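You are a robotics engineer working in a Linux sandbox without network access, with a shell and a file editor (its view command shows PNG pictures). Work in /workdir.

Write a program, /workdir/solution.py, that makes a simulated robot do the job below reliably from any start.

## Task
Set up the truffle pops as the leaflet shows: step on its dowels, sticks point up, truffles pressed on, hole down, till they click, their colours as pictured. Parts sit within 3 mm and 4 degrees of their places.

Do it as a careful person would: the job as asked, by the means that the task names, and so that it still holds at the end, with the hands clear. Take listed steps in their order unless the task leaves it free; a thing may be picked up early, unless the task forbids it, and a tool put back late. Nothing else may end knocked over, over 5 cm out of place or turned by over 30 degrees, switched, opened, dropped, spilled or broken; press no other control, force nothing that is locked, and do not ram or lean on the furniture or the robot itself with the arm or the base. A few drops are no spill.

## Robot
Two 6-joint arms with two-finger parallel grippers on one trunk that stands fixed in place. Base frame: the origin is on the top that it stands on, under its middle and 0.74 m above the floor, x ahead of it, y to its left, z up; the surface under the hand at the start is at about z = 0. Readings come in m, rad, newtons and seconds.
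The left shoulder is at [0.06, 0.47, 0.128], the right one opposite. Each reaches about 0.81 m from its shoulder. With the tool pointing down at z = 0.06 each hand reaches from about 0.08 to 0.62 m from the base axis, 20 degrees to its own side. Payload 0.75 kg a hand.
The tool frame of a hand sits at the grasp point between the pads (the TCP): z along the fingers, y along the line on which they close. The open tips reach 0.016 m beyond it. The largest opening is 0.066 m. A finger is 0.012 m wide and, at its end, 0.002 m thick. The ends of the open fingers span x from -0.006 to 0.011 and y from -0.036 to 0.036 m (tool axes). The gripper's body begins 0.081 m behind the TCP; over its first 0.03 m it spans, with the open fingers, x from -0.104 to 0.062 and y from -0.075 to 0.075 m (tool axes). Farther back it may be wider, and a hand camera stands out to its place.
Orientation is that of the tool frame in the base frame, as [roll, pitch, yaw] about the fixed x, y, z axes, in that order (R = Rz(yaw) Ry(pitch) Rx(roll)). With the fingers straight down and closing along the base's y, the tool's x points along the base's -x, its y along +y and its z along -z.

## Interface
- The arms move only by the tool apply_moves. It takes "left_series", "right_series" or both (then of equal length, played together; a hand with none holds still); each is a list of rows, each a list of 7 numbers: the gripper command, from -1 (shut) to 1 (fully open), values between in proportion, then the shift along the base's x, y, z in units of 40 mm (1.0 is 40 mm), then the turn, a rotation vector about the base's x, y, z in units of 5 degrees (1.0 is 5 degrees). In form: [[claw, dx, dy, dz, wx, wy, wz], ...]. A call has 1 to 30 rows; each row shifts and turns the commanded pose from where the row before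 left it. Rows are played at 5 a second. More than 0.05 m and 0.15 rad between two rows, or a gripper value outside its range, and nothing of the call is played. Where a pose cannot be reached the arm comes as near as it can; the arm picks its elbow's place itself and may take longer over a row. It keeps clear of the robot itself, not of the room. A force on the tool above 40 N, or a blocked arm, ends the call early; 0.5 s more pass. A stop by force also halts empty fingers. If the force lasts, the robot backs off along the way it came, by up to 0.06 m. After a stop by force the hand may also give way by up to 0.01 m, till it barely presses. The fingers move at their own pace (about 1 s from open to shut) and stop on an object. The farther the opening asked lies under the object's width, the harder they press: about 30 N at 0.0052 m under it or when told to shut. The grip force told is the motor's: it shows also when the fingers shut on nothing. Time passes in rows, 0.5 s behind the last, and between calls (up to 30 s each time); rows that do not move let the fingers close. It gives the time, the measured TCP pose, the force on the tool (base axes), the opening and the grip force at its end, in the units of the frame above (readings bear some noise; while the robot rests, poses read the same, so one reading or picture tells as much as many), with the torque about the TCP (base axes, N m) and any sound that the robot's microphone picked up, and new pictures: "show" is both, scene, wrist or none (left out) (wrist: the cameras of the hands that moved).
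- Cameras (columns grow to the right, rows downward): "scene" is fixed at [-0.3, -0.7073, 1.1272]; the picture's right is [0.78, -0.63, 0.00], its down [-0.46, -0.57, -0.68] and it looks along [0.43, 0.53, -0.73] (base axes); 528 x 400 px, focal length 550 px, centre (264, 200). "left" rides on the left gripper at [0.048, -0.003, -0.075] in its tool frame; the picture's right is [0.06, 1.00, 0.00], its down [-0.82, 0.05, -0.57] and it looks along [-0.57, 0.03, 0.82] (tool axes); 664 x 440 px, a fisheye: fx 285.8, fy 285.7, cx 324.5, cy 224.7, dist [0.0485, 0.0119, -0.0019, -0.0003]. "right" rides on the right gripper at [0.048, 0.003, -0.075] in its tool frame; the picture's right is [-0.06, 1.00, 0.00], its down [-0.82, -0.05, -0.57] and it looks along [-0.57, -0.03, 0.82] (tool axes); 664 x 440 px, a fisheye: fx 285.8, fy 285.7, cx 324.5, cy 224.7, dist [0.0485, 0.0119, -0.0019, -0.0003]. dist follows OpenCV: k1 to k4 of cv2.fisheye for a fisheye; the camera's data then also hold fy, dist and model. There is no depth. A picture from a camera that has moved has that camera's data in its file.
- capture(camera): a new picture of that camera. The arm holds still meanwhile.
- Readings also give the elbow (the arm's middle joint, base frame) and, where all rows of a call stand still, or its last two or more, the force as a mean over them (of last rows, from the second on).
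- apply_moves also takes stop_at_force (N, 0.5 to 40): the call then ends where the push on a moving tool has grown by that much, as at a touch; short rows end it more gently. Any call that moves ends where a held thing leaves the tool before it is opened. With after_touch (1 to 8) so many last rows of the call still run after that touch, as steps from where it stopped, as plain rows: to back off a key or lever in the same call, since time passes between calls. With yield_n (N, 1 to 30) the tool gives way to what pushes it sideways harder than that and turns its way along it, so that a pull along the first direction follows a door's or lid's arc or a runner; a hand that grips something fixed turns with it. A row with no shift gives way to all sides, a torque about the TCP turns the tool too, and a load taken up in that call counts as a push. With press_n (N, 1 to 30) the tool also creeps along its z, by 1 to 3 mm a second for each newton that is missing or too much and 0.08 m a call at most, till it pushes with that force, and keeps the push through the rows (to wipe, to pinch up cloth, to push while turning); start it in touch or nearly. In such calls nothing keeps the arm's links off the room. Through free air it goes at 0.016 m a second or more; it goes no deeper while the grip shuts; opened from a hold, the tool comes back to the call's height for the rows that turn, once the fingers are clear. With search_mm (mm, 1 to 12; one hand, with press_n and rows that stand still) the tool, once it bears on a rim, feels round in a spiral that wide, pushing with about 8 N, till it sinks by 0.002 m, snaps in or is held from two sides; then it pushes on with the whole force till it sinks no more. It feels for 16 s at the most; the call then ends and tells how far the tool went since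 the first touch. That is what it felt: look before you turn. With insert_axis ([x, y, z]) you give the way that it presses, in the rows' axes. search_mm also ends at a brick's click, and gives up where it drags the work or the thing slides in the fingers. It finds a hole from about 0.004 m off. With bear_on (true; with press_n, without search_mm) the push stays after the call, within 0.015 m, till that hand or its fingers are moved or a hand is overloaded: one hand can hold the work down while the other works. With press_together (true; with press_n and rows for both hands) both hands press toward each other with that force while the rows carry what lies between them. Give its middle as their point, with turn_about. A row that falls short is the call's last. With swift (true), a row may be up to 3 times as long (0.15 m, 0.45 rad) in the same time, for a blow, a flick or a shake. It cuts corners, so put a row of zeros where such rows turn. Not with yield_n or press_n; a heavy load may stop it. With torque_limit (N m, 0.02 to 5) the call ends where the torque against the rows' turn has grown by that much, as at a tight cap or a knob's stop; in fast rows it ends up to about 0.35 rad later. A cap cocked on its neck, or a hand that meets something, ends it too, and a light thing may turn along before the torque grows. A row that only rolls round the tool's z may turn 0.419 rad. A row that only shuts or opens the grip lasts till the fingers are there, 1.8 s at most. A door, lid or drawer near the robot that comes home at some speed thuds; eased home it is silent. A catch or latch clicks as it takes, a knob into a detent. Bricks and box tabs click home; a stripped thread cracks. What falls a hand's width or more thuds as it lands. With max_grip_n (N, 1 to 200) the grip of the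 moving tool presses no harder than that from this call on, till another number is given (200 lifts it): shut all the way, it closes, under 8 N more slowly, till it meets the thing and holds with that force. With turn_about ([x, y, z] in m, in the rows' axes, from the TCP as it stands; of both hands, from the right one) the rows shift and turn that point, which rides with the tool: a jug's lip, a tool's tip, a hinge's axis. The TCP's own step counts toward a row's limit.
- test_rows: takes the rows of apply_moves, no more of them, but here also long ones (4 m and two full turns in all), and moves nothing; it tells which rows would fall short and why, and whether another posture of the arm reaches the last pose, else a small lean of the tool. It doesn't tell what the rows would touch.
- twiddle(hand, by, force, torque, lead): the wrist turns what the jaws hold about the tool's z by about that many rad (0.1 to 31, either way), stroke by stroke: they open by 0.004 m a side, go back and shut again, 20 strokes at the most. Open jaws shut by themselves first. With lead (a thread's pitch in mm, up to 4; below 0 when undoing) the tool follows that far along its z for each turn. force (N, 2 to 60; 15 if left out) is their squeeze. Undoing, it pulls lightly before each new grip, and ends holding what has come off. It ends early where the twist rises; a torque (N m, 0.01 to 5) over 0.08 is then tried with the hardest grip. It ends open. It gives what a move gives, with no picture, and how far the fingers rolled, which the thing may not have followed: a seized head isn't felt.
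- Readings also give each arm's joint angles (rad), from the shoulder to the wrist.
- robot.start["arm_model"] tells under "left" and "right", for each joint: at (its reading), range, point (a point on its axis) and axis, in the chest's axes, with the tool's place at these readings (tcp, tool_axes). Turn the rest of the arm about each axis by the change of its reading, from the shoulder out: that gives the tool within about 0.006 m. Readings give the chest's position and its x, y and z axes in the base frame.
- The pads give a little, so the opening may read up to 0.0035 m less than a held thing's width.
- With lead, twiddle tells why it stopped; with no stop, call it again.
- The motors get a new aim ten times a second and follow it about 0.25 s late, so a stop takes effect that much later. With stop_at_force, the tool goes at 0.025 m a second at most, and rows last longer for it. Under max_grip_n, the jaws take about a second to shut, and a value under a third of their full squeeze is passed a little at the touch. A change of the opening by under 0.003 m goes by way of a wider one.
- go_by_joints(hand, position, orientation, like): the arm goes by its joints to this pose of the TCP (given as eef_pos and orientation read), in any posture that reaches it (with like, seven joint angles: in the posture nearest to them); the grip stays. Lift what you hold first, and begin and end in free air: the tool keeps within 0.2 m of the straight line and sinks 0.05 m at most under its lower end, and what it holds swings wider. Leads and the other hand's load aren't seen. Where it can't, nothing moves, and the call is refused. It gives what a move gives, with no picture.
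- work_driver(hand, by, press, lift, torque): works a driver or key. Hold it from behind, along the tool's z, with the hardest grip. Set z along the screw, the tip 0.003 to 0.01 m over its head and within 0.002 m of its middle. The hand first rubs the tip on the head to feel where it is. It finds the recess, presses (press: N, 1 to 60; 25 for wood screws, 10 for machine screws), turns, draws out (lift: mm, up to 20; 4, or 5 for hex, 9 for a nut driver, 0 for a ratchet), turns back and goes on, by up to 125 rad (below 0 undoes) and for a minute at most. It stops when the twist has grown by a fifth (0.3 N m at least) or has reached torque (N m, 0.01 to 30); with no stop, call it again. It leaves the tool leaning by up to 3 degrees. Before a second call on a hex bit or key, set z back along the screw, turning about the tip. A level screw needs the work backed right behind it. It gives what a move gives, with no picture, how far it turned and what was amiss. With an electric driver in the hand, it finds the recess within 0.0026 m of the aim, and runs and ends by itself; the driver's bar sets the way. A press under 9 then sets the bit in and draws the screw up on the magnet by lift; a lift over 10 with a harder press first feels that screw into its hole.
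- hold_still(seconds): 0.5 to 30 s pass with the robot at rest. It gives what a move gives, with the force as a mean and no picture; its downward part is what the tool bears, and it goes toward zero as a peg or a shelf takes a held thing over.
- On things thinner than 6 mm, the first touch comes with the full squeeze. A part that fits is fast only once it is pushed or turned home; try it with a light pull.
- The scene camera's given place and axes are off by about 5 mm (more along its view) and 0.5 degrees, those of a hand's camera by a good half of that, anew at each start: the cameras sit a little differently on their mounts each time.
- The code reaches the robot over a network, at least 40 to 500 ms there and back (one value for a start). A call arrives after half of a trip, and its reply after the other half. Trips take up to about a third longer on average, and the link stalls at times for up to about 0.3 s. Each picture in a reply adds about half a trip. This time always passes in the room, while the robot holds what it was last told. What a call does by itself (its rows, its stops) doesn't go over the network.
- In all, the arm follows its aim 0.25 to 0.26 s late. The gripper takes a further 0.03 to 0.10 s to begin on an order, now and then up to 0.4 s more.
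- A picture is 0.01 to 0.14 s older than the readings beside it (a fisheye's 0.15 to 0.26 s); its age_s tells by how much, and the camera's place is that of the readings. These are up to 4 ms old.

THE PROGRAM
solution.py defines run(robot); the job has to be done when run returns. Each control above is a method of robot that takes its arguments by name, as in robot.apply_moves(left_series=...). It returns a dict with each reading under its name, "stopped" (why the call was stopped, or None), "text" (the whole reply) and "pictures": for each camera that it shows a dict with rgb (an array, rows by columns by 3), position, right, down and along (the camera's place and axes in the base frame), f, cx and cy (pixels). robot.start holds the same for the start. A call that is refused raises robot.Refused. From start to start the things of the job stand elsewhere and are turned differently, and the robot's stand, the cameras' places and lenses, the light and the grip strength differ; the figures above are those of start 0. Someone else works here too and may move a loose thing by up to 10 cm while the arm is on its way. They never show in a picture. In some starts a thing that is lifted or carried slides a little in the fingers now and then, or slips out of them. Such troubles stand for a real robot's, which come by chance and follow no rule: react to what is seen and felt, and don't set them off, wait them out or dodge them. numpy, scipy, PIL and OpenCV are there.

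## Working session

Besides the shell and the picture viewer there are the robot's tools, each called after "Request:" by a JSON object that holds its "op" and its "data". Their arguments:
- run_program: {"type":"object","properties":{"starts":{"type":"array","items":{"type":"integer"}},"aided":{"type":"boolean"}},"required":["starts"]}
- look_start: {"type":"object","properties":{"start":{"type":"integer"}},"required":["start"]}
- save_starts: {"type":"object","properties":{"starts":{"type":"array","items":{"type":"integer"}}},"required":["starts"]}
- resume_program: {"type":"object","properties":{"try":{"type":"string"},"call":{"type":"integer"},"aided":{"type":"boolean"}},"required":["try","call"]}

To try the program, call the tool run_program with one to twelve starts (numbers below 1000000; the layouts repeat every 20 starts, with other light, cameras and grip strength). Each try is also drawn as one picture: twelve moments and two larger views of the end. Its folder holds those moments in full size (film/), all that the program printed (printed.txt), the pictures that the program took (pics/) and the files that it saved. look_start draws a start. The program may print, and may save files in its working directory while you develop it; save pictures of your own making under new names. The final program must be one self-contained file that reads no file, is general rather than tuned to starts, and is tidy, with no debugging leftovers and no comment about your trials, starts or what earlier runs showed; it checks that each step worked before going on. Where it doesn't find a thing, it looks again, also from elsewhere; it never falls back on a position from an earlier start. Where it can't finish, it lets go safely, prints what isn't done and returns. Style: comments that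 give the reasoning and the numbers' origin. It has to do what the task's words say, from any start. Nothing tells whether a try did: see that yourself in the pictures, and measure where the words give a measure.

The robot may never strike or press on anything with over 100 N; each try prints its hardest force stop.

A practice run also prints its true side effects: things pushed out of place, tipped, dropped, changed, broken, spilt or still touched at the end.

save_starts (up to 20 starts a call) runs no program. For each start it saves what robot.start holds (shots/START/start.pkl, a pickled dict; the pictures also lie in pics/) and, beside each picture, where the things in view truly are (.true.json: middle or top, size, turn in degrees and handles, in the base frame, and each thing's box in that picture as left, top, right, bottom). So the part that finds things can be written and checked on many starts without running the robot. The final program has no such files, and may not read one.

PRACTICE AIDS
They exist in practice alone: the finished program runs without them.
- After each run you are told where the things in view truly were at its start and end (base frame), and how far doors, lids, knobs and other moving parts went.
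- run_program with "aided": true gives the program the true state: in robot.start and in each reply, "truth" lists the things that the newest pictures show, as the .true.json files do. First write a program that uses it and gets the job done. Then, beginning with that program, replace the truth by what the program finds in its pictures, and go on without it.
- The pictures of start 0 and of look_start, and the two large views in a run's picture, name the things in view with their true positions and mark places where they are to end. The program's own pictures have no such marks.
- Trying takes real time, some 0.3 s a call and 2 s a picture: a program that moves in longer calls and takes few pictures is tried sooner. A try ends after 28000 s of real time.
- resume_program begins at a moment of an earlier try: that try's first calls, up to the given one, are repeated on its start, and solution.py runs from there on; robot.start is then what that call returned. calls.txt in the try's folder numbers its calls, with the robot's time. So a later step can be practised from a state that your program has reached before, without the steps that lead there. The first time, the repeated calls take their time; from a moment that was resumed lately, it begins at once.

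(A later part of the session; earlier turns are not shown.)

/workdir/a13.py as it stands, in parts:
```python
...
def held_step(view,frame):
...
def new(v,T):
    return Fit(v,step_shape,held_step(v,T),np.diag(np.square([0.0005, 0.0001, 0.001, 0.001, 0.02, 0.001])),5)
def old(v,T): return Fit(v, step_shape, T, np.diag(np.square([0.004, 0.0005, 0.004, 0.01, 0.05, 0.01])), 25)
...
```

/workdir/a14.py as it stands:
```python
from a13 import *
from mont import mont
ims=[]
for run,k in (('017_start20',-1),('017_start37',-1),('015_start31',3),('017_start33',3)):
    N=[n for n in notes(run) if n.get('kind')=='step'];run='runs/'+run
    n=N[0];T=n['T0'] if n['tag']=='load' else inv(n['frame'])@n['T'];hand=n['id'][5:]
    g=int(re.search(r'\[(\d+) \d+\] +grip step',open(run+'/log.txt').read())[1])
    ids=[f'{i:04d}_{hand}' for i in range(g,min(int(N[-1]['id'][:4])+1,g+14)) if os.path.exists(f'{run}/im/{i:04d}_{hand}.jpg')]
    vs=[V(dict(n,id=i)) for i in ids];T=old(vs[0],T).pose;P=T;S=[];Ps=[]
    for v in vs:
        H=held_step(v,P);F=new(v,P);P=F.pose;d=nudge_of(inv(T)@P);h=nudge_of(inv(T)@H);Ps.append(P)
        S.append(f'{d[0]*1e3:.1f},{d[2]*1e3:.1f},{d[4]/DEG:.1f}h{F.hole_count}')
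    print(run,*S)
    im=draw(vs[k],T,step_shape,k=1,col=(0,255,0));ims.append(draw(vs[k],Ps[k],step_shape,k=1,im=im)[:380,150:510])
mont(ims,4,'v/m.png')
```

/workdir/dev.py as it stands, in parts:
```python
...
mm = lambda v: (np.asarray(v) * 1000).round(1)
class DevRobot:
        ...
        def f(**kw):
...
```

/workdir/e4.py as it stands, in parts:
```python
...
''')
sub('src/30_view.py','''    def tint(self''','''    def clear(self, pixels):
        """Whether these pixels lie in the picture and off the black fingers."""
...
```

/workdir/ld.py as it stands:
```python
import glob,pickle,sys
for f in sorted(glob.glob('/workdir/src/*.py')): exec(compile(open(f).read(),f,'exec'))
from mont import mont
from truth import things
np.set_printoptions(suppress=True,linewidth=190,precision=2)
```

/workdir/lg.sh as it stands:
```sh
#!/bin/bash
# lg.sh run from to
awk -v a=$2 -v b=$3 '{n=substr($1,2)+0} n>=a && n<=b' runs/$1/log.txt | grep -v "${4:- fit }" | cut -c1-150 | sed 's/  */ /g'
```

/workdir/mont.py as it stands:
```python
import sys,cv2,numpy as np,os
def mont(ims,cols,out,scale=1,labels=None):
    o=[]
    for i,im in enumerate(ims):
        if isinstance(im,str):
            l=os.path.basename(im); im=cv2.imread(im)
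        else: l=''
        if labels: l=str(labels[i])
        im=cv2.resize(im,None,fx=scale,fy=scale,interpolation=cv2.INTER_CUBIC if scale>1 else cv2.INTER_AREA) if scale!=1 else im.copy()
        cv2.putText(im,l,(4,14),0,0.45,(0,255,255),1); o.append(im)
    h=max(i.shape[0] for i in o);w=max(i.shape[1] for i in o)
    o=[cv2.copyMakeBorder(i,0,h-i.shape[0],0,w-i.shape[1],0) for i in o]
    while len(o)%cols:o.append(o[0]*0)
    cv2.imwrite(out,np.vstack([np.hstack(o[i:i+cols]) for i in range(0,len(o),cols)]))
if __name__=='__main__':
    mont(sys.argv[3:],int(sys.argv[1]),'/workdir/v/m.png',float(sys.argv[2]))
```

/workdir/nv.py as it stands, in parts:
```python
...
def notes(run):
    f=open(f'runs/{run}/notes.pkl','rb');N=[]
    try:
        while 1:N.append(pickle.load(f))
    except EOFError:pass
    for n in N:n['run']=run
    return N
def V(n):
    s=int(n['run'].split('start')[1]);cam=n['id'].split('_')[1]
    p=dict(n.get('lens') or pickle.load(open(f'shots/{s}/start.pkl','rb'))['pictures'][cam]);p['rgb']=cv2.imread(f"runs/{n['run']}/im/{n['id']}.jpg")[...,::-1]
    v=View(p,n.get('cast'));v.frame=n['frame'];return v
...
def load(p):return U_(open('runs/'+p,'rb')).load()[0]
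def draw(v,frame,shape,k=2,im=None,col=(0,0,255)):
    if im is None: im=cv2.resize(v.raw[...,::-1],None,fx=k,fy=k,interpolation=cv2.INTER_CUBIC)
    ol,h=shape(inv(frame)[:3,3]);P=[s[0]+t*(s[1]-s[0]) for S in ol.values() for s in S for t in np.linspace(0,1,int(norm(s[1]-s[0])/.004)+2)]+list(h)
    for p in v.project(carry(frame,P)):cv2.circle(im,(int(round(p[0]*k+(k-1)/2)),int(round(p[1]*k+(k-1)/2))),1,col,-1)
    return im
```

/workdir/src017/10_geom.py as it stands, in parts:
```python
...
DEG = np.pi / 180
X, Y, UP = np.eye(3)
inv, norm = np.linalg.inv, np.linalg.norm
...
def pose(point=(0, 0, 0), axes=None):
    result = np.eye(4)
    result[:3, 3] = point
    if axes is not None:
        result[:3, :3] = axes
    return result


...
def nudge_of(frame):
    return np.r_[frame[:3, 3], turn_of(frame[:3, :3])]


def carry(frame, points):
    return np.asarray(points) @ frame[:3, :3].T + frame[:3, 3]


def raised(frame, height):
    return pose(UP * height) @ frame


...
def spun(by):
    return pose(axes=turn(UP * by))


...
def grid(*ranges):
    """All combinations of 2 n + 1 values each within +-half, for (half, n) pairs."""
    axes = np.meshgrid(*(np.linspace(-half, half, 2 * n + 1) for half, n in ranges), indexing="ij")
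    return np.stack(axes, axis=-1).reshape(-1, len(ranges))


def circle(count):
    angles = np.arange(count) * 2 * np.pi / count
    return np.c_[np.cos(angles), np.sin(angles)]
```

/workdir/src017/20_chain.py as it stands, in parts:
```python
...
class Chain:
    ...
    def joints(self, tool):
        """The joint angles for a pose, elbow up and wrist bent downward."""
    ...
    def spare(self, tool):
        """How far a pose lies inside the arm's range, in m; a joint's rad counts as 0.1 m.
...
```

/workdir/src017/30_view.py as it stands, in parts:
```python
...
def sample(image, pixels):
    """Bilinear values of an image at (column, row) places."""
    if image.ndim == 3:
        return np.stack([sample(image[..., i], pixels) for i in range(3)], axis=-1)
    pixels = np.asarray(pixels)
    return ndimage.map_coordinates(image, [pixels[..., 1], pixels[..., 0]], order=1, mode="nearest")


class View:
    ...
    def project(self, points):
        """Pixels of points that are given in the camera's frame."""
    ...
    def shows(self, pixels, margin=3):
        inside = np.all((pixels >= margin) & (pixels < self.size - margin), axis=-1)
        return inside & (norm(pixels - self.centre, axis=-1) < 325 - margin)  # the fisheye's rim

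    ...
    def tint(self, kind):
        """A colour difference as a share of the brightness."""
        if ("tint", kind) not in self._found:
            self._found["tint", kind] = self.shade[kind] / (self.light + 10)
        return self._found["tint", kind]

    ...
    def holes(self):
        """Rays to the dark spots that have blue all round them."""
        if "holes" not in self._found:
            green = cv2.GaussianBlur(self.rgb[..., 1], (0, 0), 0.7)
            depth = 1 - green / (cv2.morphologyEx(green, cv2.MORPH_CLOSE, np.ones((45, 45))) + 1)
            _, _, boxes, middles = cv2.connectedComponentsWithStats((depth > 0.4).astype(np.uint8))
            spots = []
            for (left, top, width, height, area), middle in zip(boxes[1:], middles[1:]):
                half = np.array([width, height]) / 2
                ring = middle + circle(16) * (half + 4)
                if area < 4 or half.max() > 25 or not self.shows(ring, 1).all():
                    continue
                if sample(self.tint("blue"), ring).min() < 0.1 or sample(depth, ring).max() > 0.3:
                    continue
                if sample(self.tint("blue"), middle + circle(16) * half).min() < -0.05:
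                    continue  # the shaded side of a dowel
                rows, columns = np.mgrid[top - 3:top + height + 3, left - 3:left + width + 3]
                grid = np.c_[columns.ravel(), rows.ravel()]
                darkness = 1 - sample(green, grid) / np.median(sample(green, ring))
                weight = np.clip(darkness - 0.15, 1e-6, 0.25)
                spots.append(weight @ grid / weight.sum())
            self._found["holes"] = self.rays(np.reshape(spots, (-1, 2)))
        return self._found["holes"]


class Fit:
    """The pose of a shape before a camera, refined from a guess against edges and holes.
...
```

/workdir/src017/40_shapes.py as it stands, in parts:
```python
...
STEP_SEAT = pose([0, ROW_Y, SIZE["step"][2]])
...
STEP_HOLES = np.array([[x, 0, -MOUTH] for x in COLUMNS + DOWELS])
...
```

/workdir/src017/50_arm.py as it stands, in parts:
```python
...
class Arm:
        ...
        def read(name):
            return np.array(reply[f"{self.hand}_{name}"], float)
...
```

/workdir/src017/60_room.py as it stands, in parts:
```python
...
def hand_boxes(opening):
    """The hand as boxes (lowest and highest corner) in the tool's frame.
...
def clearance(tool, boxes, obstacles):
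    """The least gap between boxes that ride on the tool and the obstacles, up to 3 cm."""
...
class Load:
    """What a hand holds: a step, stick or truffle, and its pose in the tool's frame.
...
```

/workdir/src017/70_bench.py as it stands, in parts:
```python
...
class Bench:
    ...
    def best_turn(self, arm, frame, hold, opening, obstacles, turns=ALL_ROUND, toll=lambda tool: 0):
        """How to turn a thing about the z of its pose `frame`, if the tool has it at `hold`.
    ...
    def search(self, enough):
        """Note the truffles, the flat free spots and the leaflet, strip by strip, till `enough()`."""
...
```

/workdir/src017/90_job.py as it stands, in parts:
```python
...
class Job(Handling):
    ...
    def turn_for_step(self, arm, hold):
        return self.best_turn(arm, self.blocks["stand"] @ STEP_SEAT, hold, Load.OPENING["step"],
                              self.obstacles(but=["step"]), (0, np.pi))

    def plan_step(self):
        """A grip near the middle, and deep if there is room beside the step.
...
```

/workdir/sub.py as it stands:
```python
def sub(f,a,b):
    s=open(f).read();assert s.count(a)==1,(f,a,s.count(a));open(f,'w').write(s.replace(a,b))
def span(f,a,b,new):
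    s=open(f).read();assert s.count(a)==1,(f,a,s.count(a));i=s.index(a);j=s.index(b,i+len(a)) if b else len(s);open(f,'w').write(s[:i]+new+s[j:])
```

```bash
cd /workdir && cat nv.py && cat > a15.py <<'E'
from a13 import *
from mont import mont
ims=[]
for run,ks in (('017_start20',(0,1,2)),('015_start31',(0,1,5))):
    N=[n for n in notes(run) if n.get('kind')=='step'];run='runs/'+run
    n=N[0];T=n['T0'] if n['tag']=='load' else inv(n['frame'])@n['T'];hand=n['id'][5:]
    g=int(re.search(r'\[(\d+) \d+\] +grip step',open(run+'/log.txt').read())[1])
    ids=[f'{i:04d}_{hand}' for i in range(g,min(int(N[-1]['id'][:4])+1,g+14)) if os.path.exists(f'{run}/im/{i:04d}_{hand}.jpg')]
    vs=[V(dict(n,id=i)) for i in ids];T=old(vs[0],T).pose;P=T
    for k,v in enumerate(vs):
        H=held_step(v,P);F=new(v,P);P=F.pose;d=nudge_of(inv(T)@P);h=nudge_of(inv(T)@H)
        print(k,ids[k],mm(h[:3]),(h[3:]/DEG).round(1),mm(d[:3]),(d[3:]/DEG).round(1),F.hole_count,F.support)
        if k in ks: ims.append(draw(v,P,step_shape,k=1)[:400,130:530])
mont(ims,3,'v/m.png')
E
python3 a15.py
```

```text
from ld import *
def notes(run):
    f=open(f'runs/{run}/notes.pkl','rb');N=[]
    try:
        while 1:N.append(pickle.load(f))
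    except EOFError:pass
    for n in N:n['run']=run
    return N
def V(n):
    s=int(n['run'].split('start')[1]);cam=n['id'].split('_')[1]
    p=dict(n.get('lens') or pickle.load(open(f'shots/{s}/start.pkl','rb'))['pictures'][cam]);p['rgb']=cv2.imread(f"runs/{n['run']}/im/{n['id']}.jpg")[...,::-1]
    v=View(p,n.get('cast'));v.frame=n['frame'];return v
def crop(v,c,r=50,k=4,marks=(),im=None):
    im=v.raw[...,::-1] if im is None else im
    M=np.array([[k,0,k*(r-c[0])],[0,k,k*(r-c[1])]],float);o=cv2.warpAffine(np.ascontiguousarray(im),M,(int(2*r*k),int(2*r*k)),flags=cv2.INTER_CUBIC)
    for p,col in marks:
        for q in np.reshape(p,(-1,2)):cv2.circle(o,tuple((M@np.r_[q,1]).round().astype(int).tolist()),1,col,-1)
    return o
class U_(pickle.Unpickler):
    def persistent_load(s, i): return None if i in('robot','none') else G[i[1:]]
import ld;G=ld.__dict__;G['say']=print;G['mm']=mm=lambda v:(np.asarray(v)*1000).round(1);G['note']=G['tr']=G['tl']=lambda *a,**k:None
def load(p):return U_(open('runs/'+p,'rb')).load()[0]
def draw(v,frame,shape,k=2,im=None,col=(0,0,255)):
    if im is None: im=cv2.resize(v.raw[...,::-1],None,fx=k,fy=k,interpolation=cv2.INTER_CUBIC)
    ol,h=shape(inv(frame)[:3,3]);P=[s[0]+t*(s[1]-s[0]) for S in ol.values() for s in S for t in np.linspace(0,1,int(norm(s[1]-s[0])/.004)+2)]+list(h)
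    for p in v.project(carry(frame,P)):cv2.circle(im,(int(round(p[0]*k+(k-1)/2)),int(round(p[1]*k+(k-1)/2))),1,col,-1)
    return im
0 0023_left [-0.3 -0.  -0.2] [-0.   0.3 -0. ] [-0.  0. -0.] [-0.  0.  0.] 3 [133 314  74   0]
1 0025_left [2.1 0.  3.1] [-0.  -1.1  0. ] [ 1.3 -0.   0.1] [-0.   0.2 -0. ] 0 [202 285  70   0]
2 0026_left [ 0.  -0.   0.1] [-0.   0.2 -0. ] [-0.7 -0.   0.2] [ 0.  -0.1 -0. ] 4 [333  55  46   0]
3 0028_left [-1.  -0.  -2.1] [ 0.   1.7 -0. ] [-0.7 -0.   0. ] [ 0. -0. -0.] 4 [337  57  73   0]
4 0029_left [-1.2 -0.  -2.2] [ 0.   1.7 -0. ] [-0.7 -0.1 -0. ] [ 0. -0. -0.] 4 [335  63  73   0]
5 0030_left [-1.1 -0.1 -1.8] [ 0.   1.4 -0. ] [-0.8 -0.1 -0.1] [ 0.  -0.  -0.1] 4 [337  57  73   0]
6 0031_left [-1.5 -0.1 -2.3] [ 0.   1.1 -0.1] [-1.  -0.1 -0.4] [ 0.  -0.5 -0. ] 4 [327  54  73   0]
7 0032_left [-1.4 -0.1 -1.6] [ 0.   0.4 -0. ] [-1.  -0.2 -0.3] [ 0.  -0.5 -0. ] 4 [338  60  74   0]
8 0033_left [-0.8 -0.2 -5.2] [ 0.   0.1 -0. ] [-0.8 -0.1 -4.3] [ 0.  -0.6 -0.1] 4 [335  61  73   0]
9 0034_left [-1.1 -0.1 -5.9] [ 0.   0.5 -0.1] [-0.8 -0.  -4.3] [ 0.  -0.6 -0.1] 4 [340  65  73   0]
10 0035_left [-1.1 -0.  -5.9] [ 0.   0.5 -0.1] [-0.9 -0.  -4.3] [ 0.  -0.6 -0.1] 4 [326  56  74   0]
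11 0036_left [-1.1 -0.  -5.7] [ 0.   0.2 -0.1] [-0.9 -0.  -4.3] [ 0.  -0.7 -0.1] 4 [332  62  72   0]
0 0027_left [3. 0. 1.] [-0.  0. -0.] [1.5 0.  0.2] [ 0.   0.2 -0. ] 3 [293 296  71   0]
1 0029_left [ 1.3  0.  -1. ] [ 0.   1.3 -0. ] [0.6 0.  0. ] [ 0.   0.3 -0. ] 3 [264 300  54   0]
2 0031_left [3.  0.  0.9] [ 0.  0. -0.] [2.4 0.  0. ] [ 0.   0.4 -0. ] 2 [ 97 212  62   0]
3 0033_left [2.5 0.  0.4] [ 0.   0.4 -0. ] [ 1.9  0.  -0.1] [0.  0.3 0. ] 2 [ 91 216  51   0]
4 0034_left [2.8 0.  0.6] [0.  0.3 0. ] [ 2.1 -0.  -0. ] [0.  0.3 0. ] 2 [ 77 219  46   0]
5 0035_left [ 3.6 -0.  -0.2] [0. 4. 0.] [ 4.1 -0.1  0.2] [0.  3.7 0. ] 3 [ 61 232  50   0]
6 0036_left [ 1.3 -0.1 -0.8] [0.  1.4 0. ] [1.9 0.  1.3] [ 0.  -0.4  0. ] 3 [ 25 238  48   0]
```

View /workdir/v/m.png

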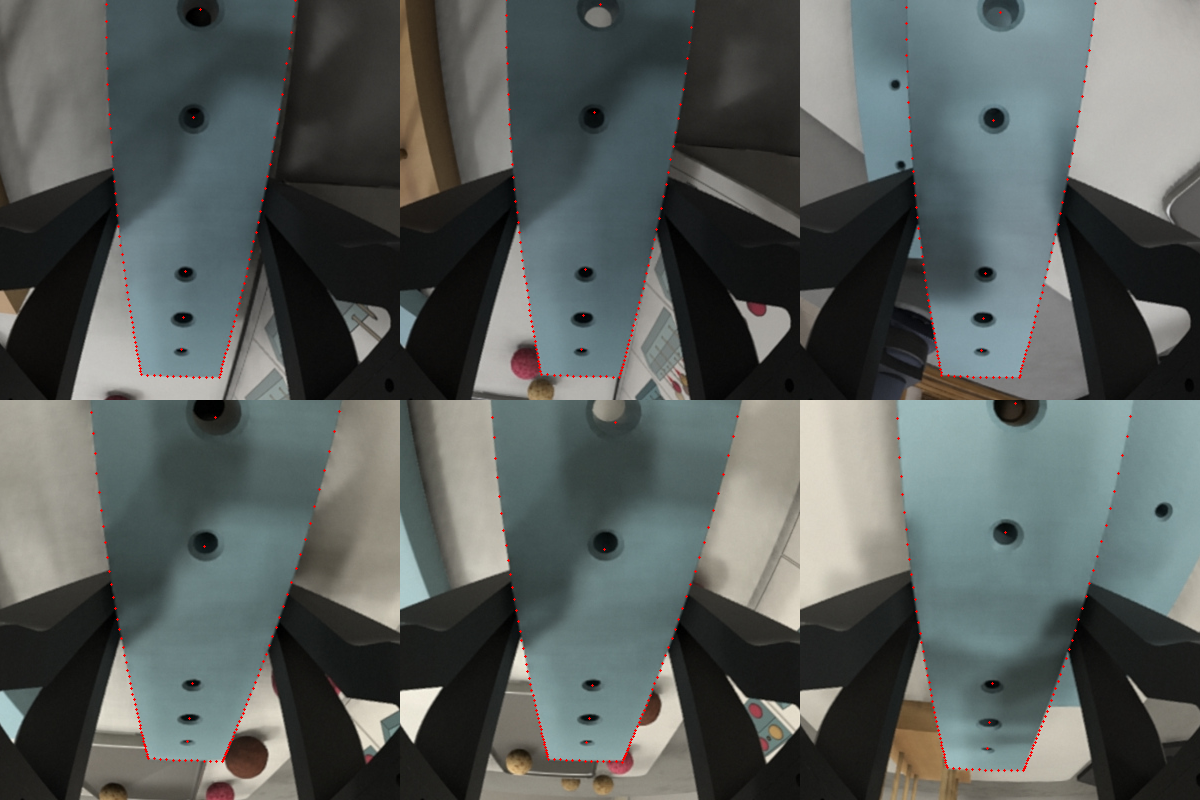

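```bash
cd /workdir && cat ld.py && python3 - <<'E'
from sub import *
sub('src/30_view.py',"ring = middle + circle(16) * (half + 4)","ring = middle + circle(16) * np.maximum(half + 4, 1.7 * half)  # beyond the chamfer")
span('a13.py','RAD=np','def old','''def held_step(view, frame):
    """Its pose anew; between the pads it can only slide and pitch."""
    brightness = np.log(view.soft[..., 1] + 5)
    for ranges, blur in ((((0.018, 12), (0.012, 8), (0.4, 10)), 0.0018), (((0.002, 4), (0.002, 4), (0.05, 5)), 0.0007)):
        tried = grid(*ranges)
        rims = STEP_HOLES[:4, None] + np.c_[circle(8), np.zeros(8)] * (0.00275 + np.array([-blur, blur])[:, None, None, None])
        axes = frame[:3, :3] @ Rotation.from_rotvec(tried[:, 2:] * Y).as_matrix()
        origins = carry(frame, tried[:, :2] @ [X, UP])
        px = view.project(np.moveaxis(axes @ rims.reshape(-1, 3).T, 1, 2) + origins[:, None])
        v = sample(brightness, px).reshape(len(tried), 2, -1); ok = view.shows(px)[:, 32:]
        c = (np.tanh((v[:, 1] - v[:, 0]) / .5) * ok).reshape(-1, 4, 2, 4).min(axis=2)
        s = c.mean(axis=2).sum(axis=1) - PEN * norm(tried / [.01, .01, .2], axis=1)
        b = s.argmax(); frame = pose(origins[b], axes[b])
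    return frame
PEN=0.3
def new(v,T):
    return Fit(v,step_shape,held_step(v,T),np.diag(np.square([0.0015, 0.0001, 0.0015, 0.001, 0.02, 0.001])),7)
''')
E
python3 build.py; (python3 a13.py 0 > o0.txt & python3 a13.py 1 > o1.txt; wait); cat o0.txt o1.txt; python3 a14.py
```

```text
import glob,pickle,sys
for f in sorted(glob.glob('/workdir/src/*.py')): exec(compile(open(f).read(),f,'exec'))
from mont import mont
from truth import things
np.set_printoptions(suppress=True,linewidth=190,precision=2)
015_start23 [0.4 0.1 0.6][1.1 0.1 0.1] h4 [0.5 0.  0.2][0. 0. 0.] h4 [5, 6]
015_start25 [1.6 0.1 0.2][0.5 0.3 0.1] h3 [1.6 0.1 0.1][0.  0.2 0. ] h3 [5, 6]
015_start27 [0.2 0.4 1.2][1.2 0.6 0.2] h3 [1.  0.4 1.2][0.  0.4 0.1] h4 [5, 6]
015_start29 [1.4 0.1 0.8][0.6 1.1 0.2] h4 [1.4 0.1 0.5][0.  1.1 0.2] h4 [6, 6]
015_start32 [1.1 0.3 0.9][1.6 1.3 0.3] h4 [0.7 0.2 0.5][0.  1.5 0.2] h4 [3, 6]
017_start20 [0.8 0.2 3.3][0.9 1.2 0.3] h4 [0.9 0.2 3.5][0.  1.1 0.1] h4 [5, 6]
017_start22 [1.2 0.1 0.4][0.5 0.3 0.1] h4 [1.2 0.  0.3][0.  0.3 0.1] h4 [5, 6]
017_start28 [1.5 0.6 2. ][0.6 1.4 0.4] h4 [0.4 0.1 0.5][0.  1.4 0. ] h4 [4, 6]
017_start33 [15.2  2.3  4.4][0.6 2.2 0.5] h0 [5.6 0.2 3.2][0.  5.3 0. ] h1 [1, 2]
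017_start35 [4.4 1.5 6. ][0.7 2.2 0.9] h4 [1.  0.3 0.9][0.  0.7 0. ] h4 [5, 6]
017_start38 [5.9 2.  3.7][0.6 1.5 0.8] h3 [1.  0.1 0.1][0.  0.2 0.1] h3 [6, 6]
015_start24 [0.6 0.1 0.3][0.4 0.3 0.1] h4 [0.8 0.1 0.2][0.  0.4 0. ] h4 [5, 6]
015_start26 [2.9 1.3 4.1][1.7 2.  0.7] h4 [0.2 0.2 0.7][0.1 1.9 0.2] h4 [6, 6]
015_start28 [1.2 0.2 0.5][0.3 1.4 0.2] h4 [1.2 0.2 0.5][0.  1.3 0.1] h4 [5, 6]
015_start31 [2.8 1.1 3.2][0.7 3.  0.7] h4 [2.2 0.1 1.6][0.  3.4 0.1] h4 [6, 6]
015_start33 [19.1  2.4  3.8][0.6 1.8 0.7] h0 [5.9 0.3 4.2][0. 5. 0.] h0 [0, 1]
015_start36 [1.5 0.6 1.1][0.4 2.3 0.2] h4 [1.4 0.5 0.7][0.  1.7 0.1] h5 [4, 6]
017_start21 [1.3 0.5 1.4][0.6 0.7 0.3] h4 [1.  0.4 1. ][0.  0.4 0.2] h4 [4, 6]
017_start25 [0.3 0.1 0.2][0.7 0.1 0.1] h3 [0.3 0.  0.2][0.  0.2 0. ] h3 [6, 5]
017_start34 [0.4 0.1 0.5][0.5 0.6 0.1] h3 [0.2 0.1 0.2][0.  0.6 0.1] h3 [6, 6]
017_start37 [0.1 0.2 0.8][1.  0.4 0.1] h4 [0.2 0.2 0.3][0.  0.5 0. ] h4 [5, 6]
017_start39 [0.2 0.2 0.5][0.5 0.8 0.2] h4 [0.4 0.2 0.3][0. 1. 0.] h4 [6, 6]
runs/017_start20 0.0,0.0,0.0h3 -0.0,-0.1,0.0h3 -0.8,0.1,-0.1h4 -0.6,0.2,-0.1h4 -0.6,0.3,-0.2h4 -0.7,0.4,-0.2h4 -0.9,0.2,-0.8h4 -0.8,0.3,-0.8h4 -0.6,-3.5,-1.1h4 -0.6,-3.4,-1.1h4 -0.6,-3.4,-1.1h4 -0.6,-3.4,-1.1h4
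runs/017_start37 0.0,0.0,-0.0h3 -0.0,-0.1,0.2h3 -0.2,-0.0,0.5h4 -0.1,0.2,0.3h4 -0.1,0.3,0.3h4
runs/015_start31 0.0,0.0,0.0h4 0.2,0.0,0.3h4 -0.2,-0.3,0.1h2 -1.1,-0.5,-0.0h2 -1.0,-0.4,-0.1h2 2.2,0.2,3.4h3 1.3,1.6,-0.5h4
runs/017_start33 -0.0,0.0,-0.0h1 0.2,-0.2,-0.6h1 -0.6,-0.1,-0.5h1 -1.1,-0.0,-0.6h1 -1.1,-0.0,-0.6h1 -1.3,-0.0,-0.6h1 -0.6,-0.0,-0.6h1 3.6,1.9,-5.1h1 3.8,1.9,-5.1h1 2.1,3.2,-3.0h1 3.7,1.5,-5.3h0 5.6,1.4,-5.3h1
```

```bash
cd /workdir && cat mc.py; ls runs | tr '\n' ' '; ./lg.sh 017_start33 20 60 | head -70
```

```text
from nv import *
import time,copy
G['say']=lambda *a:M.append(a[1]) if a[0]=='   merit' else None
rng=np.random.default_rng(0);what=sys.argv[1];tot=[0,0]
for run in sorted(glob.glob('runs/015_*'))+sorted(glob.glob('runs/013_*')):
    ck=sorted(int(f.split('/')[-1][:-4]) for f in glob.glob(run+'/ck/*'))
    for c in ck:
        j=load(f'{run[5:]}/ck/{c}.pkl')
        if j.flavours and 'step' in j.blocks:break
    T=j.blocks[what].copy();k=0;o=[];M=[]
    for _ in range(200):
        d=level(rng.uniform(0,7))*rng.uniform(.04,.1);j.blocks[what]=pose(d)@T
        ob=j.obstacles(but=[what]+[(what,i) for i in range(8)]);ob=ob[ob[:,2]<.07];L=np.abs(carry(inv(j.blocks[what]),ob[:,:3]))[:,:2]-SIZE[what][:2]/2
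        gap=(norm(np.maximum(L,0),axis=1)-ob[:,3]).min()
        if gap<.004:continue
        k+=1;tot[0]+=1
        try:j.plan_step()
        except Setback:tot[1]+=1;o.append(f'{mm(j.blocks[what][:2,3]).round()}g{gap*1e3:.0f}')
        if k==8:break
    print(run[-7:],mm(T[:2,3]).round(),k,*o,flush=True)
print(tot)
002_start0 003_start1 003_start15 003_start4 003_start6 004_start3 005_start4 006_start2 007_start2 008_start2 009_start2 009_start5 009_start8 010_start0 010_start2 010_start4 010_start9 011_start4 012_start10 012_start4 013_start0 013_start1 013_start10 013_start14 013_start2 013_start3 013_start7 013_start9 014_start1 015_start23 015_start24 015_start25 015_start26 015_start27 015_start28 015_start29 015_start31 015_start32 015_start33 015_start34 015_start36 016_start40 016_start41 016_start42 016_start44 016_start47 016_start51 017_start20 017_start21 017_start22 017_start25 017_start28 017_start30 017_start33 017_start34 017_start35 017_start37 017_start38 017_start39 [23 82] grip step tries 1 miss [ 0.4 -0.6 -0.3] opening 0.0436
[25 85] merit 7.7
[26 90] load moved [ 2.7 0.1 -0. ] [-0.1 0.2 -0. ]
[28 94] load moved [-8.3 -1.4 2.8] [-0.5 0.7 0.4]
[28 94] settle [ 4.6 -4.9 4.7]
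[29 96] load moved [-5.1 -0.6 1.1] [-0.1 0.2 0.1]
[29 96] settle [ 4.3 -3.9 2.1]
[30 98] load moved [-4.2 -0.3 0.6] [0. 0. 0.]
[30 98] settle [ 3.7 -2.6 0.1]
[31 100] settle [ 0.8 -0.4 -0.2]
[32 102] load moved [-0.3 0.6 -0.6] [ 0.3 1.6 -0.6]
[32 102] over [ 1.6 -1.9 16.8] [-0.1 0.6 -0.7] [ 0.8 -2.9 10.7] TRUE d[-6.9 8.4 -3.2] z0.067 yaw-44.0 tilt2
[32 102] MISSED step 0
[33 104] load moved [ 8.3 0.8 -1.5] [ 0.4 -0.1 -0. ]
[34 106] settle [1. 0.4 0.4]
[35 108] load moved [-3.9 -0.2 0.4] [-0.2 -0.1 -0.1]
[35 108] settle [ 3.2 -2.8 0.8]
[36 110] load moved [-3.8 -0.3 0.5] [-0.2 0. -0. ]
[36 110] settle [ 1.8 -1.4 -0.1]
[37 112] settle [-0. 0.3 -0.1]
[38 114] load moved [ 2.3 0.2 -0.1] [ 0.3 1.2 -0.1]
[38 114] over [ 4.7 -1.4 16.2] [-0. 0.3 -0.5] [ 1.3 -2.1 10.2] TRUE d[-3.6 6.7 -2.5] z0.067 yaw-44.0 tilt2
[38 114] MISSED step 0
[39 116] load moved [ 3.6 0.4 -0.7] [ 0.2 -0.1 -0.1]
[40 118] load moved [ 2. 0.1 -0.2] [0.1 0. 0. ]
[40 118] settle [-1.4 1.9 -0.3]
[41 120] settle [-1.2 0.9 0. ]
[42 122] load moved [-3.9 -0.1 0.2] [-0.1 -0.2 -0.1]
[42 122] settle [ 3.5 -2.8 0.2]
[43 124] load moved [-2.8 -0.2 0.3] [-0.1 -0. 0. ]
[43 124] settle [ 2. -2.1 0.3]
[44 126] load moved [ 3.7 0.2 -0.3] [0.2 0.1 0.1]
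[44 126] settle [-3.6 2.1 0.1]
[45 129] settle [-0.7 0.1 0. ]
[46 131] over [ 4. -0.6 15.4] [-0.2 0.2 -0.2] [ 1.2 -1.8 10.5] TRUE d[-2.3 4.6 -1.7] z0.067 yaw-44.0 tilt2
[46 131] MISSED step 0.0015
[47 133] load moved [ 6.3 0.7 -1. ] [ 0.3 -0.1 -0. ]
[48 135] load moved [ 2.9 0.1 -0.1] [-0.1 0.1 0. ]
[48 135] settle [-2.4 1.3 0. ]
[49 137] load moved [ 2. 0.1 -0.1] [-0.1 0.1 0. ]
[49 137] settle [-1.7 1.2 -0.5]
[50 139] settle [-0.7 -0.1 0.5]
[51 141] load moved [-2. -0.1 0.3] [-0.1 0.7 -0.2]
[51 141] over [-1.3 -1.7 14.4] [-0.6 0.2 -0. ] [ 1.6 -3.4 8.4] TRUE d[ 5.7 -0.7 -0.9] z0.067 yaw-43.0 tilt3
[51 141] MISSED step -0.0015
[52 143] load moved [ 1.8 0.1 -0.1] [0.1 0.1 0.1]
[53 146] load moved [ 1.8 0. -0. ] [0. 0.1 0. ]
[53 146] settle [-3.2 0.4 -0.4]
[54 148] settle [-1.8 -1.1 -0.7]
[55 150] settle [-2.4 -0.4 -0.7]
[56 152] settle [-0.5 -2.1 -1.5]
[57 154] sight stand False bare 15 edges 0 surprise 0.0
[57 154] load moved [-1.4 -0.2 -5.5] [-0.1 0.4 0.1]
[57 154] settle [ 6.4 4.6 -6.7]
[58 156] load moved [-6.8 -0.7 1.2] [-0.3 0.1 0.1]
[58 156] settle [ 5.8 -4. 0.9]
[59 158] load moved [-10.8 -1.2 2.3] [-0.8 0.3 0.2]
[59 158] over [-13.9 -3.1 10.3] [-1.5 0.1 0.4] [1.9 2.4 1.8] TRUE d[-5.3 10.6 -2.6] z0.062 yaw-44.0 tilt1
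[60 160] load moved [-10.3 -0.5 0.9] [-0.5 -0.2 -0.1]
[60 160] over [-24.1 -3.2 8.3] [-1.7 0.1 0.2] [1.1 2.7 1.9] TRUE d[-14. 16.4 -3.9] z0.059 yaw-44.0 tilt1
```

```bash
cd /workdir && cat > a16.py <<'E'
from nv import *
G['say']=lambda *a:None
seen=set()
for run in (sorted(glob.glob('runs/017_*'))+sorted(glob.glob('runs/015_*'))):
    L=int(run.split('start')[1])%20
    if L in seen: continue
    seen.add(L)
    ck=sorted(int(f.split('/')[-1][:-4]) for f in glob.glob(run+'/ck/*'))
    for c in ck:
        j=load(f'{run[5:]}/ck/{c}.pkl')
        if j.flavours and 'step' in j.blocks:break
    out=[]
    for arm in j.arms:
      o=[]
      for lean in (-15,0,10,20,30,40):
        best=-np.inf
        for higher, ignored in ((0, []), (0.007, [])):
            obstacles = j.obstacles(but=["step", *ignored])
            for aside in np.linspace(-0.036, 0.036, 7):
                hold = Load.hold("step", lean) @ pose([aside, 0, -higher])
                merit, spin = j.best_turn(arm, j.blocks["step"], hold, Load.OPENING["step"], obstacles, (0, np.pi))
                merit += j.turn_for_step(arm, hold)[0] - 0.3 * abs(aside) - 120 * higher ** 2
                best=max(best,merit)
        o.append(f'{best*1e3:4.0f}')
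      out.append(' '.join(o))
    print(run[5:],' | '.join(out),mm(j.blocks['step'][:2,3]).round(),mm(j.blocks['stand'][:2,3]).round(),flush=True)
E
python3 a16.py
```

```text
017_start20   18   21   18   15   12    9 | -inf -inf -inf -inf -inf -inf [452. 286.] [196.  96.]
017_start21   12   16   21   18   15 -inf | -inf -inf -inf   -8    3   10 [433.  66.] [199.  -3.]
017_start22   17   25   21   19   14 -inf |   -7 -inf   -4    7   16   12 [384.  55.] [168.  86.]
017_start25    3   -7    5   13   14    3 |    2 -inf    2   10   13   10 [428.   4.] [231. -12.]
017_start28   17   12   19   19   14 -inf |   -0 -inf    2   11   15   12 [385.  11.] [177. 134.]
017_start30    7   -4    6   14   13    7 |   -4 -inf   -8    2   10    7 [436.  18.] [231. -43.]
017_start33    3   -7    0    6    7    7 |  -20 -inf -inf   -4    7   12 [459.  50.] [205.  40.]
017_start34  -12 -inf   -7    4    7    4 |    8    6   13   15   12    9 [426. -28.] [285. -31.]
017_start35   11   15   15   13   11    8 |   -8   -9    5   10    3   -8 [382.  35.] [210.  28.]
017_start37   20   23   18   12   -2 -inf | -inf -inf -inf -inf -inf -inf [476. 193.] [215. 112.]
017_start38 -inf -inf -inf -inf  -12 -inf |   -2 -inf   -3    6   12    9 [488. -47.] [223. -39.]
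017_start39  -18 -inf -inf   -2    6    4 |    5    1    6    7    4 -inf [436. -38.] [212. -42.]
015_start23   18   22   18   16   12    6 | -inf -inf -inf -inf -inf -inf [413. 199.] [175. 108.]
015_start24   12    8   16   18   15   11 |  -16 -inf -inf   -3    6   10 [430.  38.] [235.   4.]
015_start26    2   -5    8   16   16    9 |   17   19   21   19   15 -inf [380. -32.] [180. -21.]
015_start27 -inf -inf -inf    2   12   13 |   17   20   21   18    9 -inf [385. -40.] [ 185. -163.]
015_start29    1   12    5    1   -1   -5 | -inf -inf -inf -inf -inf -inf [389. 107.] [242.  61.]
015_start31   15   14   20   17   14   11 | -inf -inf -inf  -26  -10   -1 [436.  68.] [298.  70.]
015_start32   11    5   12   17   14   11 |    7   15   22   20   17   -2 [372.  -8.] [214.  -4.]
015_start36   14   20   17   14   10 -inf | -inf -inf -inf -inf -inf -inf [424.  93.] [272. 116.]
```

```bash
cd /workdir && python3 - <<'E'
from sub import *
span('a13.py','def held_step','def old','''def held_step(view, frame):
    """The pose of a step in the fingers, near the one that it had (camera frame).

    Between the pads it can only slide and pitch. Its outline is lost against the stand, which
    has the same colour, so its dark stick holes are sought first.
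    """
    brightness = np.log(view.soft[..., 1] + 5)
    for ranges, blur in ((((0.018, 12), (0.012, 8), (0.4, 10)), 0.0018), (((0.002, 4), (0.002, 4), (0.05, 5)), 0.0007)):
        tried = grid(*ranges)
        axes = frame[:3, :3] @ Rotation.from_rotvec(tried[:, 2:] * Y).as_matrix()
        origins = carry(frame, tried[:, :2] @ [X, UP])
        inner, outer = (view.project(origins[:, None] + rims.reshape(-1, 3) @ axes.transpose(0, 2, 1))
                        for rims in (STEP_HOLES[:4, None] + circle(8) @ [X, Y] * (0.00275 + by) for by in (-blur, blur)))
        contrast = np.tanh((sample(brightness, outer) - sample(brightness, inner)) / 0.5) * view.shows(outer)
        score = contrast.reshape(-1, 4, 2, 4).min(axis=2).mean(axis=(1, 2))  # opposite sides must both show it
        ends = (view.project(origins[:, None] + (grid((0.11 + by, 1), (0.015, 2), (0, 0))[np.r_[:5, 10:15]]) @ axes.transpose(0, 2, 1)) for by in (-2 * blur, 2 * blur))
        a, b = (sample(view.tint('blue'), e) * view.shows(e) for e in ends)
        score += W * np.tanh((a - b) / 0.1).mean(axis=1)
        best = np.argmax(score - PEN * norm(tried / [0.01, 0.01, 0.2], axis=1))
        frame = pose(origins[best], axes[best])
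    return frame
PEN=float(os.environ.get('PEN',.075));W=float(os.environ.get('W',0))
def new(v,T):
    return Fit(v,step_shape,held_step(v,T),np.diag(np.square([0.0015, 0.0001, 0.0015, 0.001, 0.02, 0.001])),7)
''')
E
for e in "PEN=0.075 W=0" "PEN=0.15 W=0" "PEN=0.1 W=0.5"; do echo $e; env $e python3 a14.py; done
```

```text
PEN=0.075 W=0
runs/017_start20 0.0,0.0,0.0h3 -0.0,-0.1,0.0h3 -0.8,0.1,-0.1h4 -0.6,0.2,-0.1h4 -0.6,0.3,-0.2h4 -0.7,0.4,-0.2h4 -0.9,0.2,-0.8h4 -0.8,0.3,-0.8h4 -0.6,-3.5,-1.1h4 -0.6,-3.4,-1.1h4 -0.6,-3.4,-1.1h4 -0.6,-3.4,-1.1h4
runs/017_start37 0.0,0.0,-0.0h3 -0.0,-0.1,0.2h3 -0.2,-0.0,0.5h4 -0.1,0.2,0.3h4 -0.1,0.3,0.3h4
runs/015_start31 0.0,0.0,0.0h4 0.2,0.0,0.3h4 -0.2,-0.3,0.1h2 -1.1,-0.5,-0.0h2 -1.0,-0.4,-0.1h2 2.2,0.2,3.4h3 1.3,1.6,-0.5h4
runs/017_start33 -0.0,0.0,-0.0h1 0.2,-0.2,-0.6h1 -0.6,-0.1,-0.5h1 -1.1,-0.0,-0.6h1 -1.1,-0.0,-0.6h1 -1.3,-0.0,-0.6h1 -0.6,-0.0,-0.6h1 3.6,1.9,-5.1h1 3.8,1.9,-5.1h1 2.1,3.2,-3.0h1 3.7,1.5,-5.3h0 5.6,1.4,-5.3h1
PEN=0.15 W=0
runs/017_start20 0.0,0.0,0.0h3 -0.0,-0.1,0.0h3 -0.8,0.1,-0.1h4 -0.6,0.2,-0.1h4 -0.6,0.3,-0.2h4 -0.7,0.3,-0.2h4 -0.9,0.1,-0.7h4 -0.8,0.2,-0.8h4 -0.6,-3.5,-1.0h4 -0.6,-3.5,-1.1h4 -0.6,-3.5,-1.1h4 -0.6,-3.4,-1.1h4
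runs/017_start37 0.0,0.0,-0.0h3 -0.0,-0.1,0.2h3 -0.2,-0.0,0.5h4 -0.1,0.2,0.3h4 -0.1,0.3,0.3h4
runs/015_start31 0.0,0.0,0.0h4 0.2,0.0,0.3h4 -0.2,-0.3,0.1h2 -1.1,-0.5,-0.0h2 -1.2,-0.5,-0.1h2 2.0,-0.1,3.5h3 1.2,1.3,-0.4h4
runs/017_start33 -0.1,0.0,-0.0h1 0.2,-0.2,-0.6h1 1.5,-0.2,-0.5h1 1.6,-0.1,-0.4h1 2.2,-0.1,-0.4h1 3.3,-0.1,-0.3h1 3.5,-0.1,-0.3h1 5.9,1.2,-5.5h1 5.7,1.2,-5.5h1 5.5,1.3,-5.6h1 5.2,-0.8,-5.3h0 3.6,1.9,-5.2h1
PEN=0.1 W=0.5
runs/017_start20 0.0,0.0,-0.0h3 -0.4,-0.1,-0.0h4 -0.8,0.1,-0.1h4 -0.6,0.2,-0.1h4 -0.6,0.3,-0.2h4 -0.7,0.4,-0.2h4 -0.9,0.2,-0.8h4 -0.8,0.3,-0.8h4 -0.7,-3.6,-1.0h4 -0.6,-3.5,-1.1h4 -0.6,-3.5,-1.1h4 -0.6,-3.4,-1.1h4
runs/017_start37 0.0,0.0,-0.0h3 -0.0,-0.1,0.2h3 -0.2,-0.0,0.5h4 -0.1,0.1,0.3h4 -0.2,0.3,0.3h4
runs/015_start31 0.0,0.0,0.0h4 0.2,0.0,0.3h4 -0.2,-0.3,0.1h2 -1.1,-0.5,-0.0h2 -1.0,-0.4,-0.1h2 2.2,0.2,3.4h3 1.4,1.7,-0.5h4
runs/017_start33 -0.1,0.0,-0.0h1 0.2,-0.2,-0.6h1 1.6,-0.2,-0.5h1 2.1,-0.1,-0.4h1 1.5,-0.0,-0.4h1 2.0,-0.0,-0.4h1 2.0,-0.0,-0.4h1 0.7,0.7,2.0h1 1.0,0.6,2.1h1 -4.2,2.6,2.6h1 -1.2,0.7,2.0h0 -0.4,0.6,1.9h1
```

```bash
cd /workdir && cat lg.sh; grep -v "fit " runs/017_start30/log.txt | head -60 | cut -c1-200
```

```text
#!/bin/bash
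# lg.sh run from to
awk -v a=$2 -v b=$3 '{n=substr($1,2)+0} n>=a && n<=b' runs/$1/log.txt | grep -v "${4:- fit }" | cut -c1-150 | sed 's/  */ /g'
[0 0] DROP plan []
[20 75] SURVEY ['almond', 'raspberry', 'cocoa', 'almond', 'raspberry', 'cocoa', 'almond', 'raspberry'] [ 0.585 -0.131  0.064] 8 39 TRUE d[-3.4  2.4 -6.7] z0.033 yaw-1.0 tilt1
[20 75]    merit 14.3
[28 97]    grip step tries 3 miss [-2.6 -0.4 -2.6] opening 0.0437
[30 100] SETBACK the dowels are out of reach
[37 122] SETBACK the dowels are out of reach
[41 136] SETBACK the dowels are out of reach
[45 149] SETBACK the dowels are out of reach
[49 161] SETBACK the dowels are out of reach
[53 174] SETBACK the dowels are out of reach
[57 188] SETBACK the dowels are out of reach
[61 201] SETBACK the dowels are out of reach
[65 214] SETBACK the dowels are out of reach
[69 227] SETBACK the dowels are out of reach
[73 240] SETBACK the dowels are out of reach
[77 253] SETBACK the dowels are out of reach
[79 255]    merit 10.9
[80 260]    >> heard: thud | stopped in row 22 (left hand): the held thing left the tool; the commanded pose is now the measured one
[87 279] END False {'holder': {0, 1, 2, 3, 4, 5, 6, 7}, 'stand': set()} set() cpu 21.307771396
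```

```bash
cd /workdir && ./lg.sh 017_start30 20 37 xxx; cat > a17.py <<'E'
from nv import *
for c in (20,30,37):
    j=load(f'017_start30/ck/{c}.pkl');arm=j.arms[0]
    if c==20: arm,spin,hold=j.plan_step();print(hold)
    else: hold=arm.load.frame;print(hold)
    print(mm(j.blocks['stand'][:3,3]))
    for by in (0,np.pi):
        tool=j.blocks['stand']@STEP_SEAT@spun(by)@inv(hold)
        print(arm.chain.spare(tool),arm.chain.spare(raised(tool,.06)),arm.chain.joints(tool),[clearance(raised(tool,h),hand_boxes(.053),j.obstacles(but=['step'])) for h in (0,.06)])
E
python3 a17.py
```

```text
[20 75] SURVEY ['almond', 'raspberry', 'cocoa', 'almond', 'raspberry', 'cocoa', 'almond', 'raspberry'] [ 0.585 -0.131 0.064] 8 39 TRUE d[-3.4 2.4 -6
[20 75] merit 14.3
[23 88] fit l step e576 h4 s0.9 [-1. -1.4 1.2] [-0.2 0.4 0.1]
[24 90] fit l step e669 h4 s1.0 [-0.3 -0.1 0.3] [-0.6 0. -0.1]
[25 92] fit l step e697 h4 s0.7 [-0.1 0.1 0.1] [-0.3 0. -0.1]
[26 93] fit l step e676 h4 s0.5 [-0.1 -0. 0. ] [-0.1 0. 0.1]
[27 95] fit l step e678 h4 s0.2 [-0. -0. -0.] [-0. 0. -0.]
[28 97] grip step tries 3 miss [-2.6 -0.4 -2.6] opening 0.0437
[28 97] fit l step e644 h4 s0.9 [-0.1 0.6 0.1] [-0.1 0. -0. ]
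[30 100] SETBACK the dowels are out of reach
[36 117] fit r stand e484 h4 s0.9 [ 0.6 -2.5 0. ] [ 0.2 -0.8 0.8]
[36 117] fit r stand e392 h0 s0.6 [-1. 2.7 0. ] [-0.2 0.4 0.8]
[36 117] fit r stand e484 h4 s1.9 [-19.4 -2.5 0. ] [ 0.2 -0.8 0.8]
[36 117] fit r stand e392 h0 s1.6 [18.9 2.7 0. ] [-0.2 0.3 0.8]
[36 117] fit r stand e484 h4 s1.8 [20.6 -2.5 0. ] [ 0.2 -0.8 0.8]
[36 117] fit r stand e392 h0 s1.7 [-20.9 2.7 0. ] [-0.3 0.5 0.7]
[36 117] fit r stand e211 h3 s0.9 [ 9.6 -1.8 0.4] [-0.1 -0.5 0.8]
[36 117] fit r stand e392 h0 s3.5 [43.7 2.7 -0. ] [-0.2 0.1 0.9]
[36 117] fit r stand e204 h3 s0.8 [-8.3 -3.2 -0.5] [-0. -0. 0.8]
[36 117] fit r stand e392 h0 s3.6 [-45.8 2.8 0. ] [-0.3 0.7 0.7]
[36 117] fit r stand e484 h4 s0.9 [ 0.6 -2.5 0. ] [ 0.2 -0.8 0.8]
[36 117] fit r stand e484 h4 s0.9 [ 0.6 -2.5 0. ] [ 0.2 -0.8 0.8]
[37 122] fit r holder e784 h0 s1.0 [-1.8 2.8 3. ] [-0.7 -0.2 -0.7]
[37 122] fit r holder e784 h0 s2.1 [-21.8 2.8 2.9] [-0.7 -0.2 -0.7]
[37 122] fit r holder e434 h0 s2.2 [-23.5 3. 2.2] [-0.7 -0.3 -0.7]
[37 122] fit r holder e496 h0 s1.1 [-4.6 2.1 2.9] [-0.8 -0.3 -0.8]
[37 122] fit r holder e434 h0 s0.9 [1.4 3.1 2.3] [-0.7 -0.3 -0.7]
[37 122] fit r holder e784 h0 s1.0 [-1.8 2.8 3. ] [-0.7 -0.2 -0.7]
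[37 122] SETBACK the dowels are out of reach
   merit 14.3
[[-0.94  0.   -0.34 -0.  ]
 [ 0.    1.    0.    0.  ]
 [ 0.34  0.   -0.94 -0.01]
 [ 0.    0.    0.    1.  ]]
[231.4 -43.4  39.7]
0.08425055381676683 0.06683813266095706 [-1.37 -0.8   1.14  0.39  1.19 -1.52] [np.float64(0.004724813398723673), np.float64(0.03)]
0.041787983380912164 0.02542414081398181 [-1.12 -0.64  0.85 -0.3   1.52  2.05] [np.float64(0.004724813398723686), np.float64(0.03)]
[[ 0.94  0.01 -0.33 -0.01]
 [ 0.   -1.   -0.02  0.  ]
 [-0.33  0.02 -0.94 -0.01]
 [ 0.    0.    0.    1.  ]]
[231.2 -43.1  39.5]
0.04004860575059288 0.02399581991447486 [-1.12 -0.63  0.84 -0.28  1.53  2.04] [np.float64(0.00033627373068572655), np.float64(0.03)]
0.08603257614700816 0.07018682421175493 [-1.37 -0.81  1.16  0.37  1.16 -1.52] [np.float64(0.00031185380458200926), np.float64(0.03)]
[[ 0.94  0.01 -0.33 -0.01]
 [ 0.   -1.   -0.02  0.  ]
 [-0.33  0.02 -0.94 -0.01]
 [ 0.    0.    0.    1.  ]]
[229.2 -42.8  39.9]
0.040378399917488594 0.02432464584994598 [-1.12 -0.63  0.84 -0.29  1.53  2.04] [np.float64(0.00033627373068571636), np.float64(0.03)]
0.08645088983166947 0.06994848929569941 [-1.37 -0.81  1.16  0.37  1.16 -1.52] [np.float64(0.0003118538045819893), np.float64(0.03)]
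```

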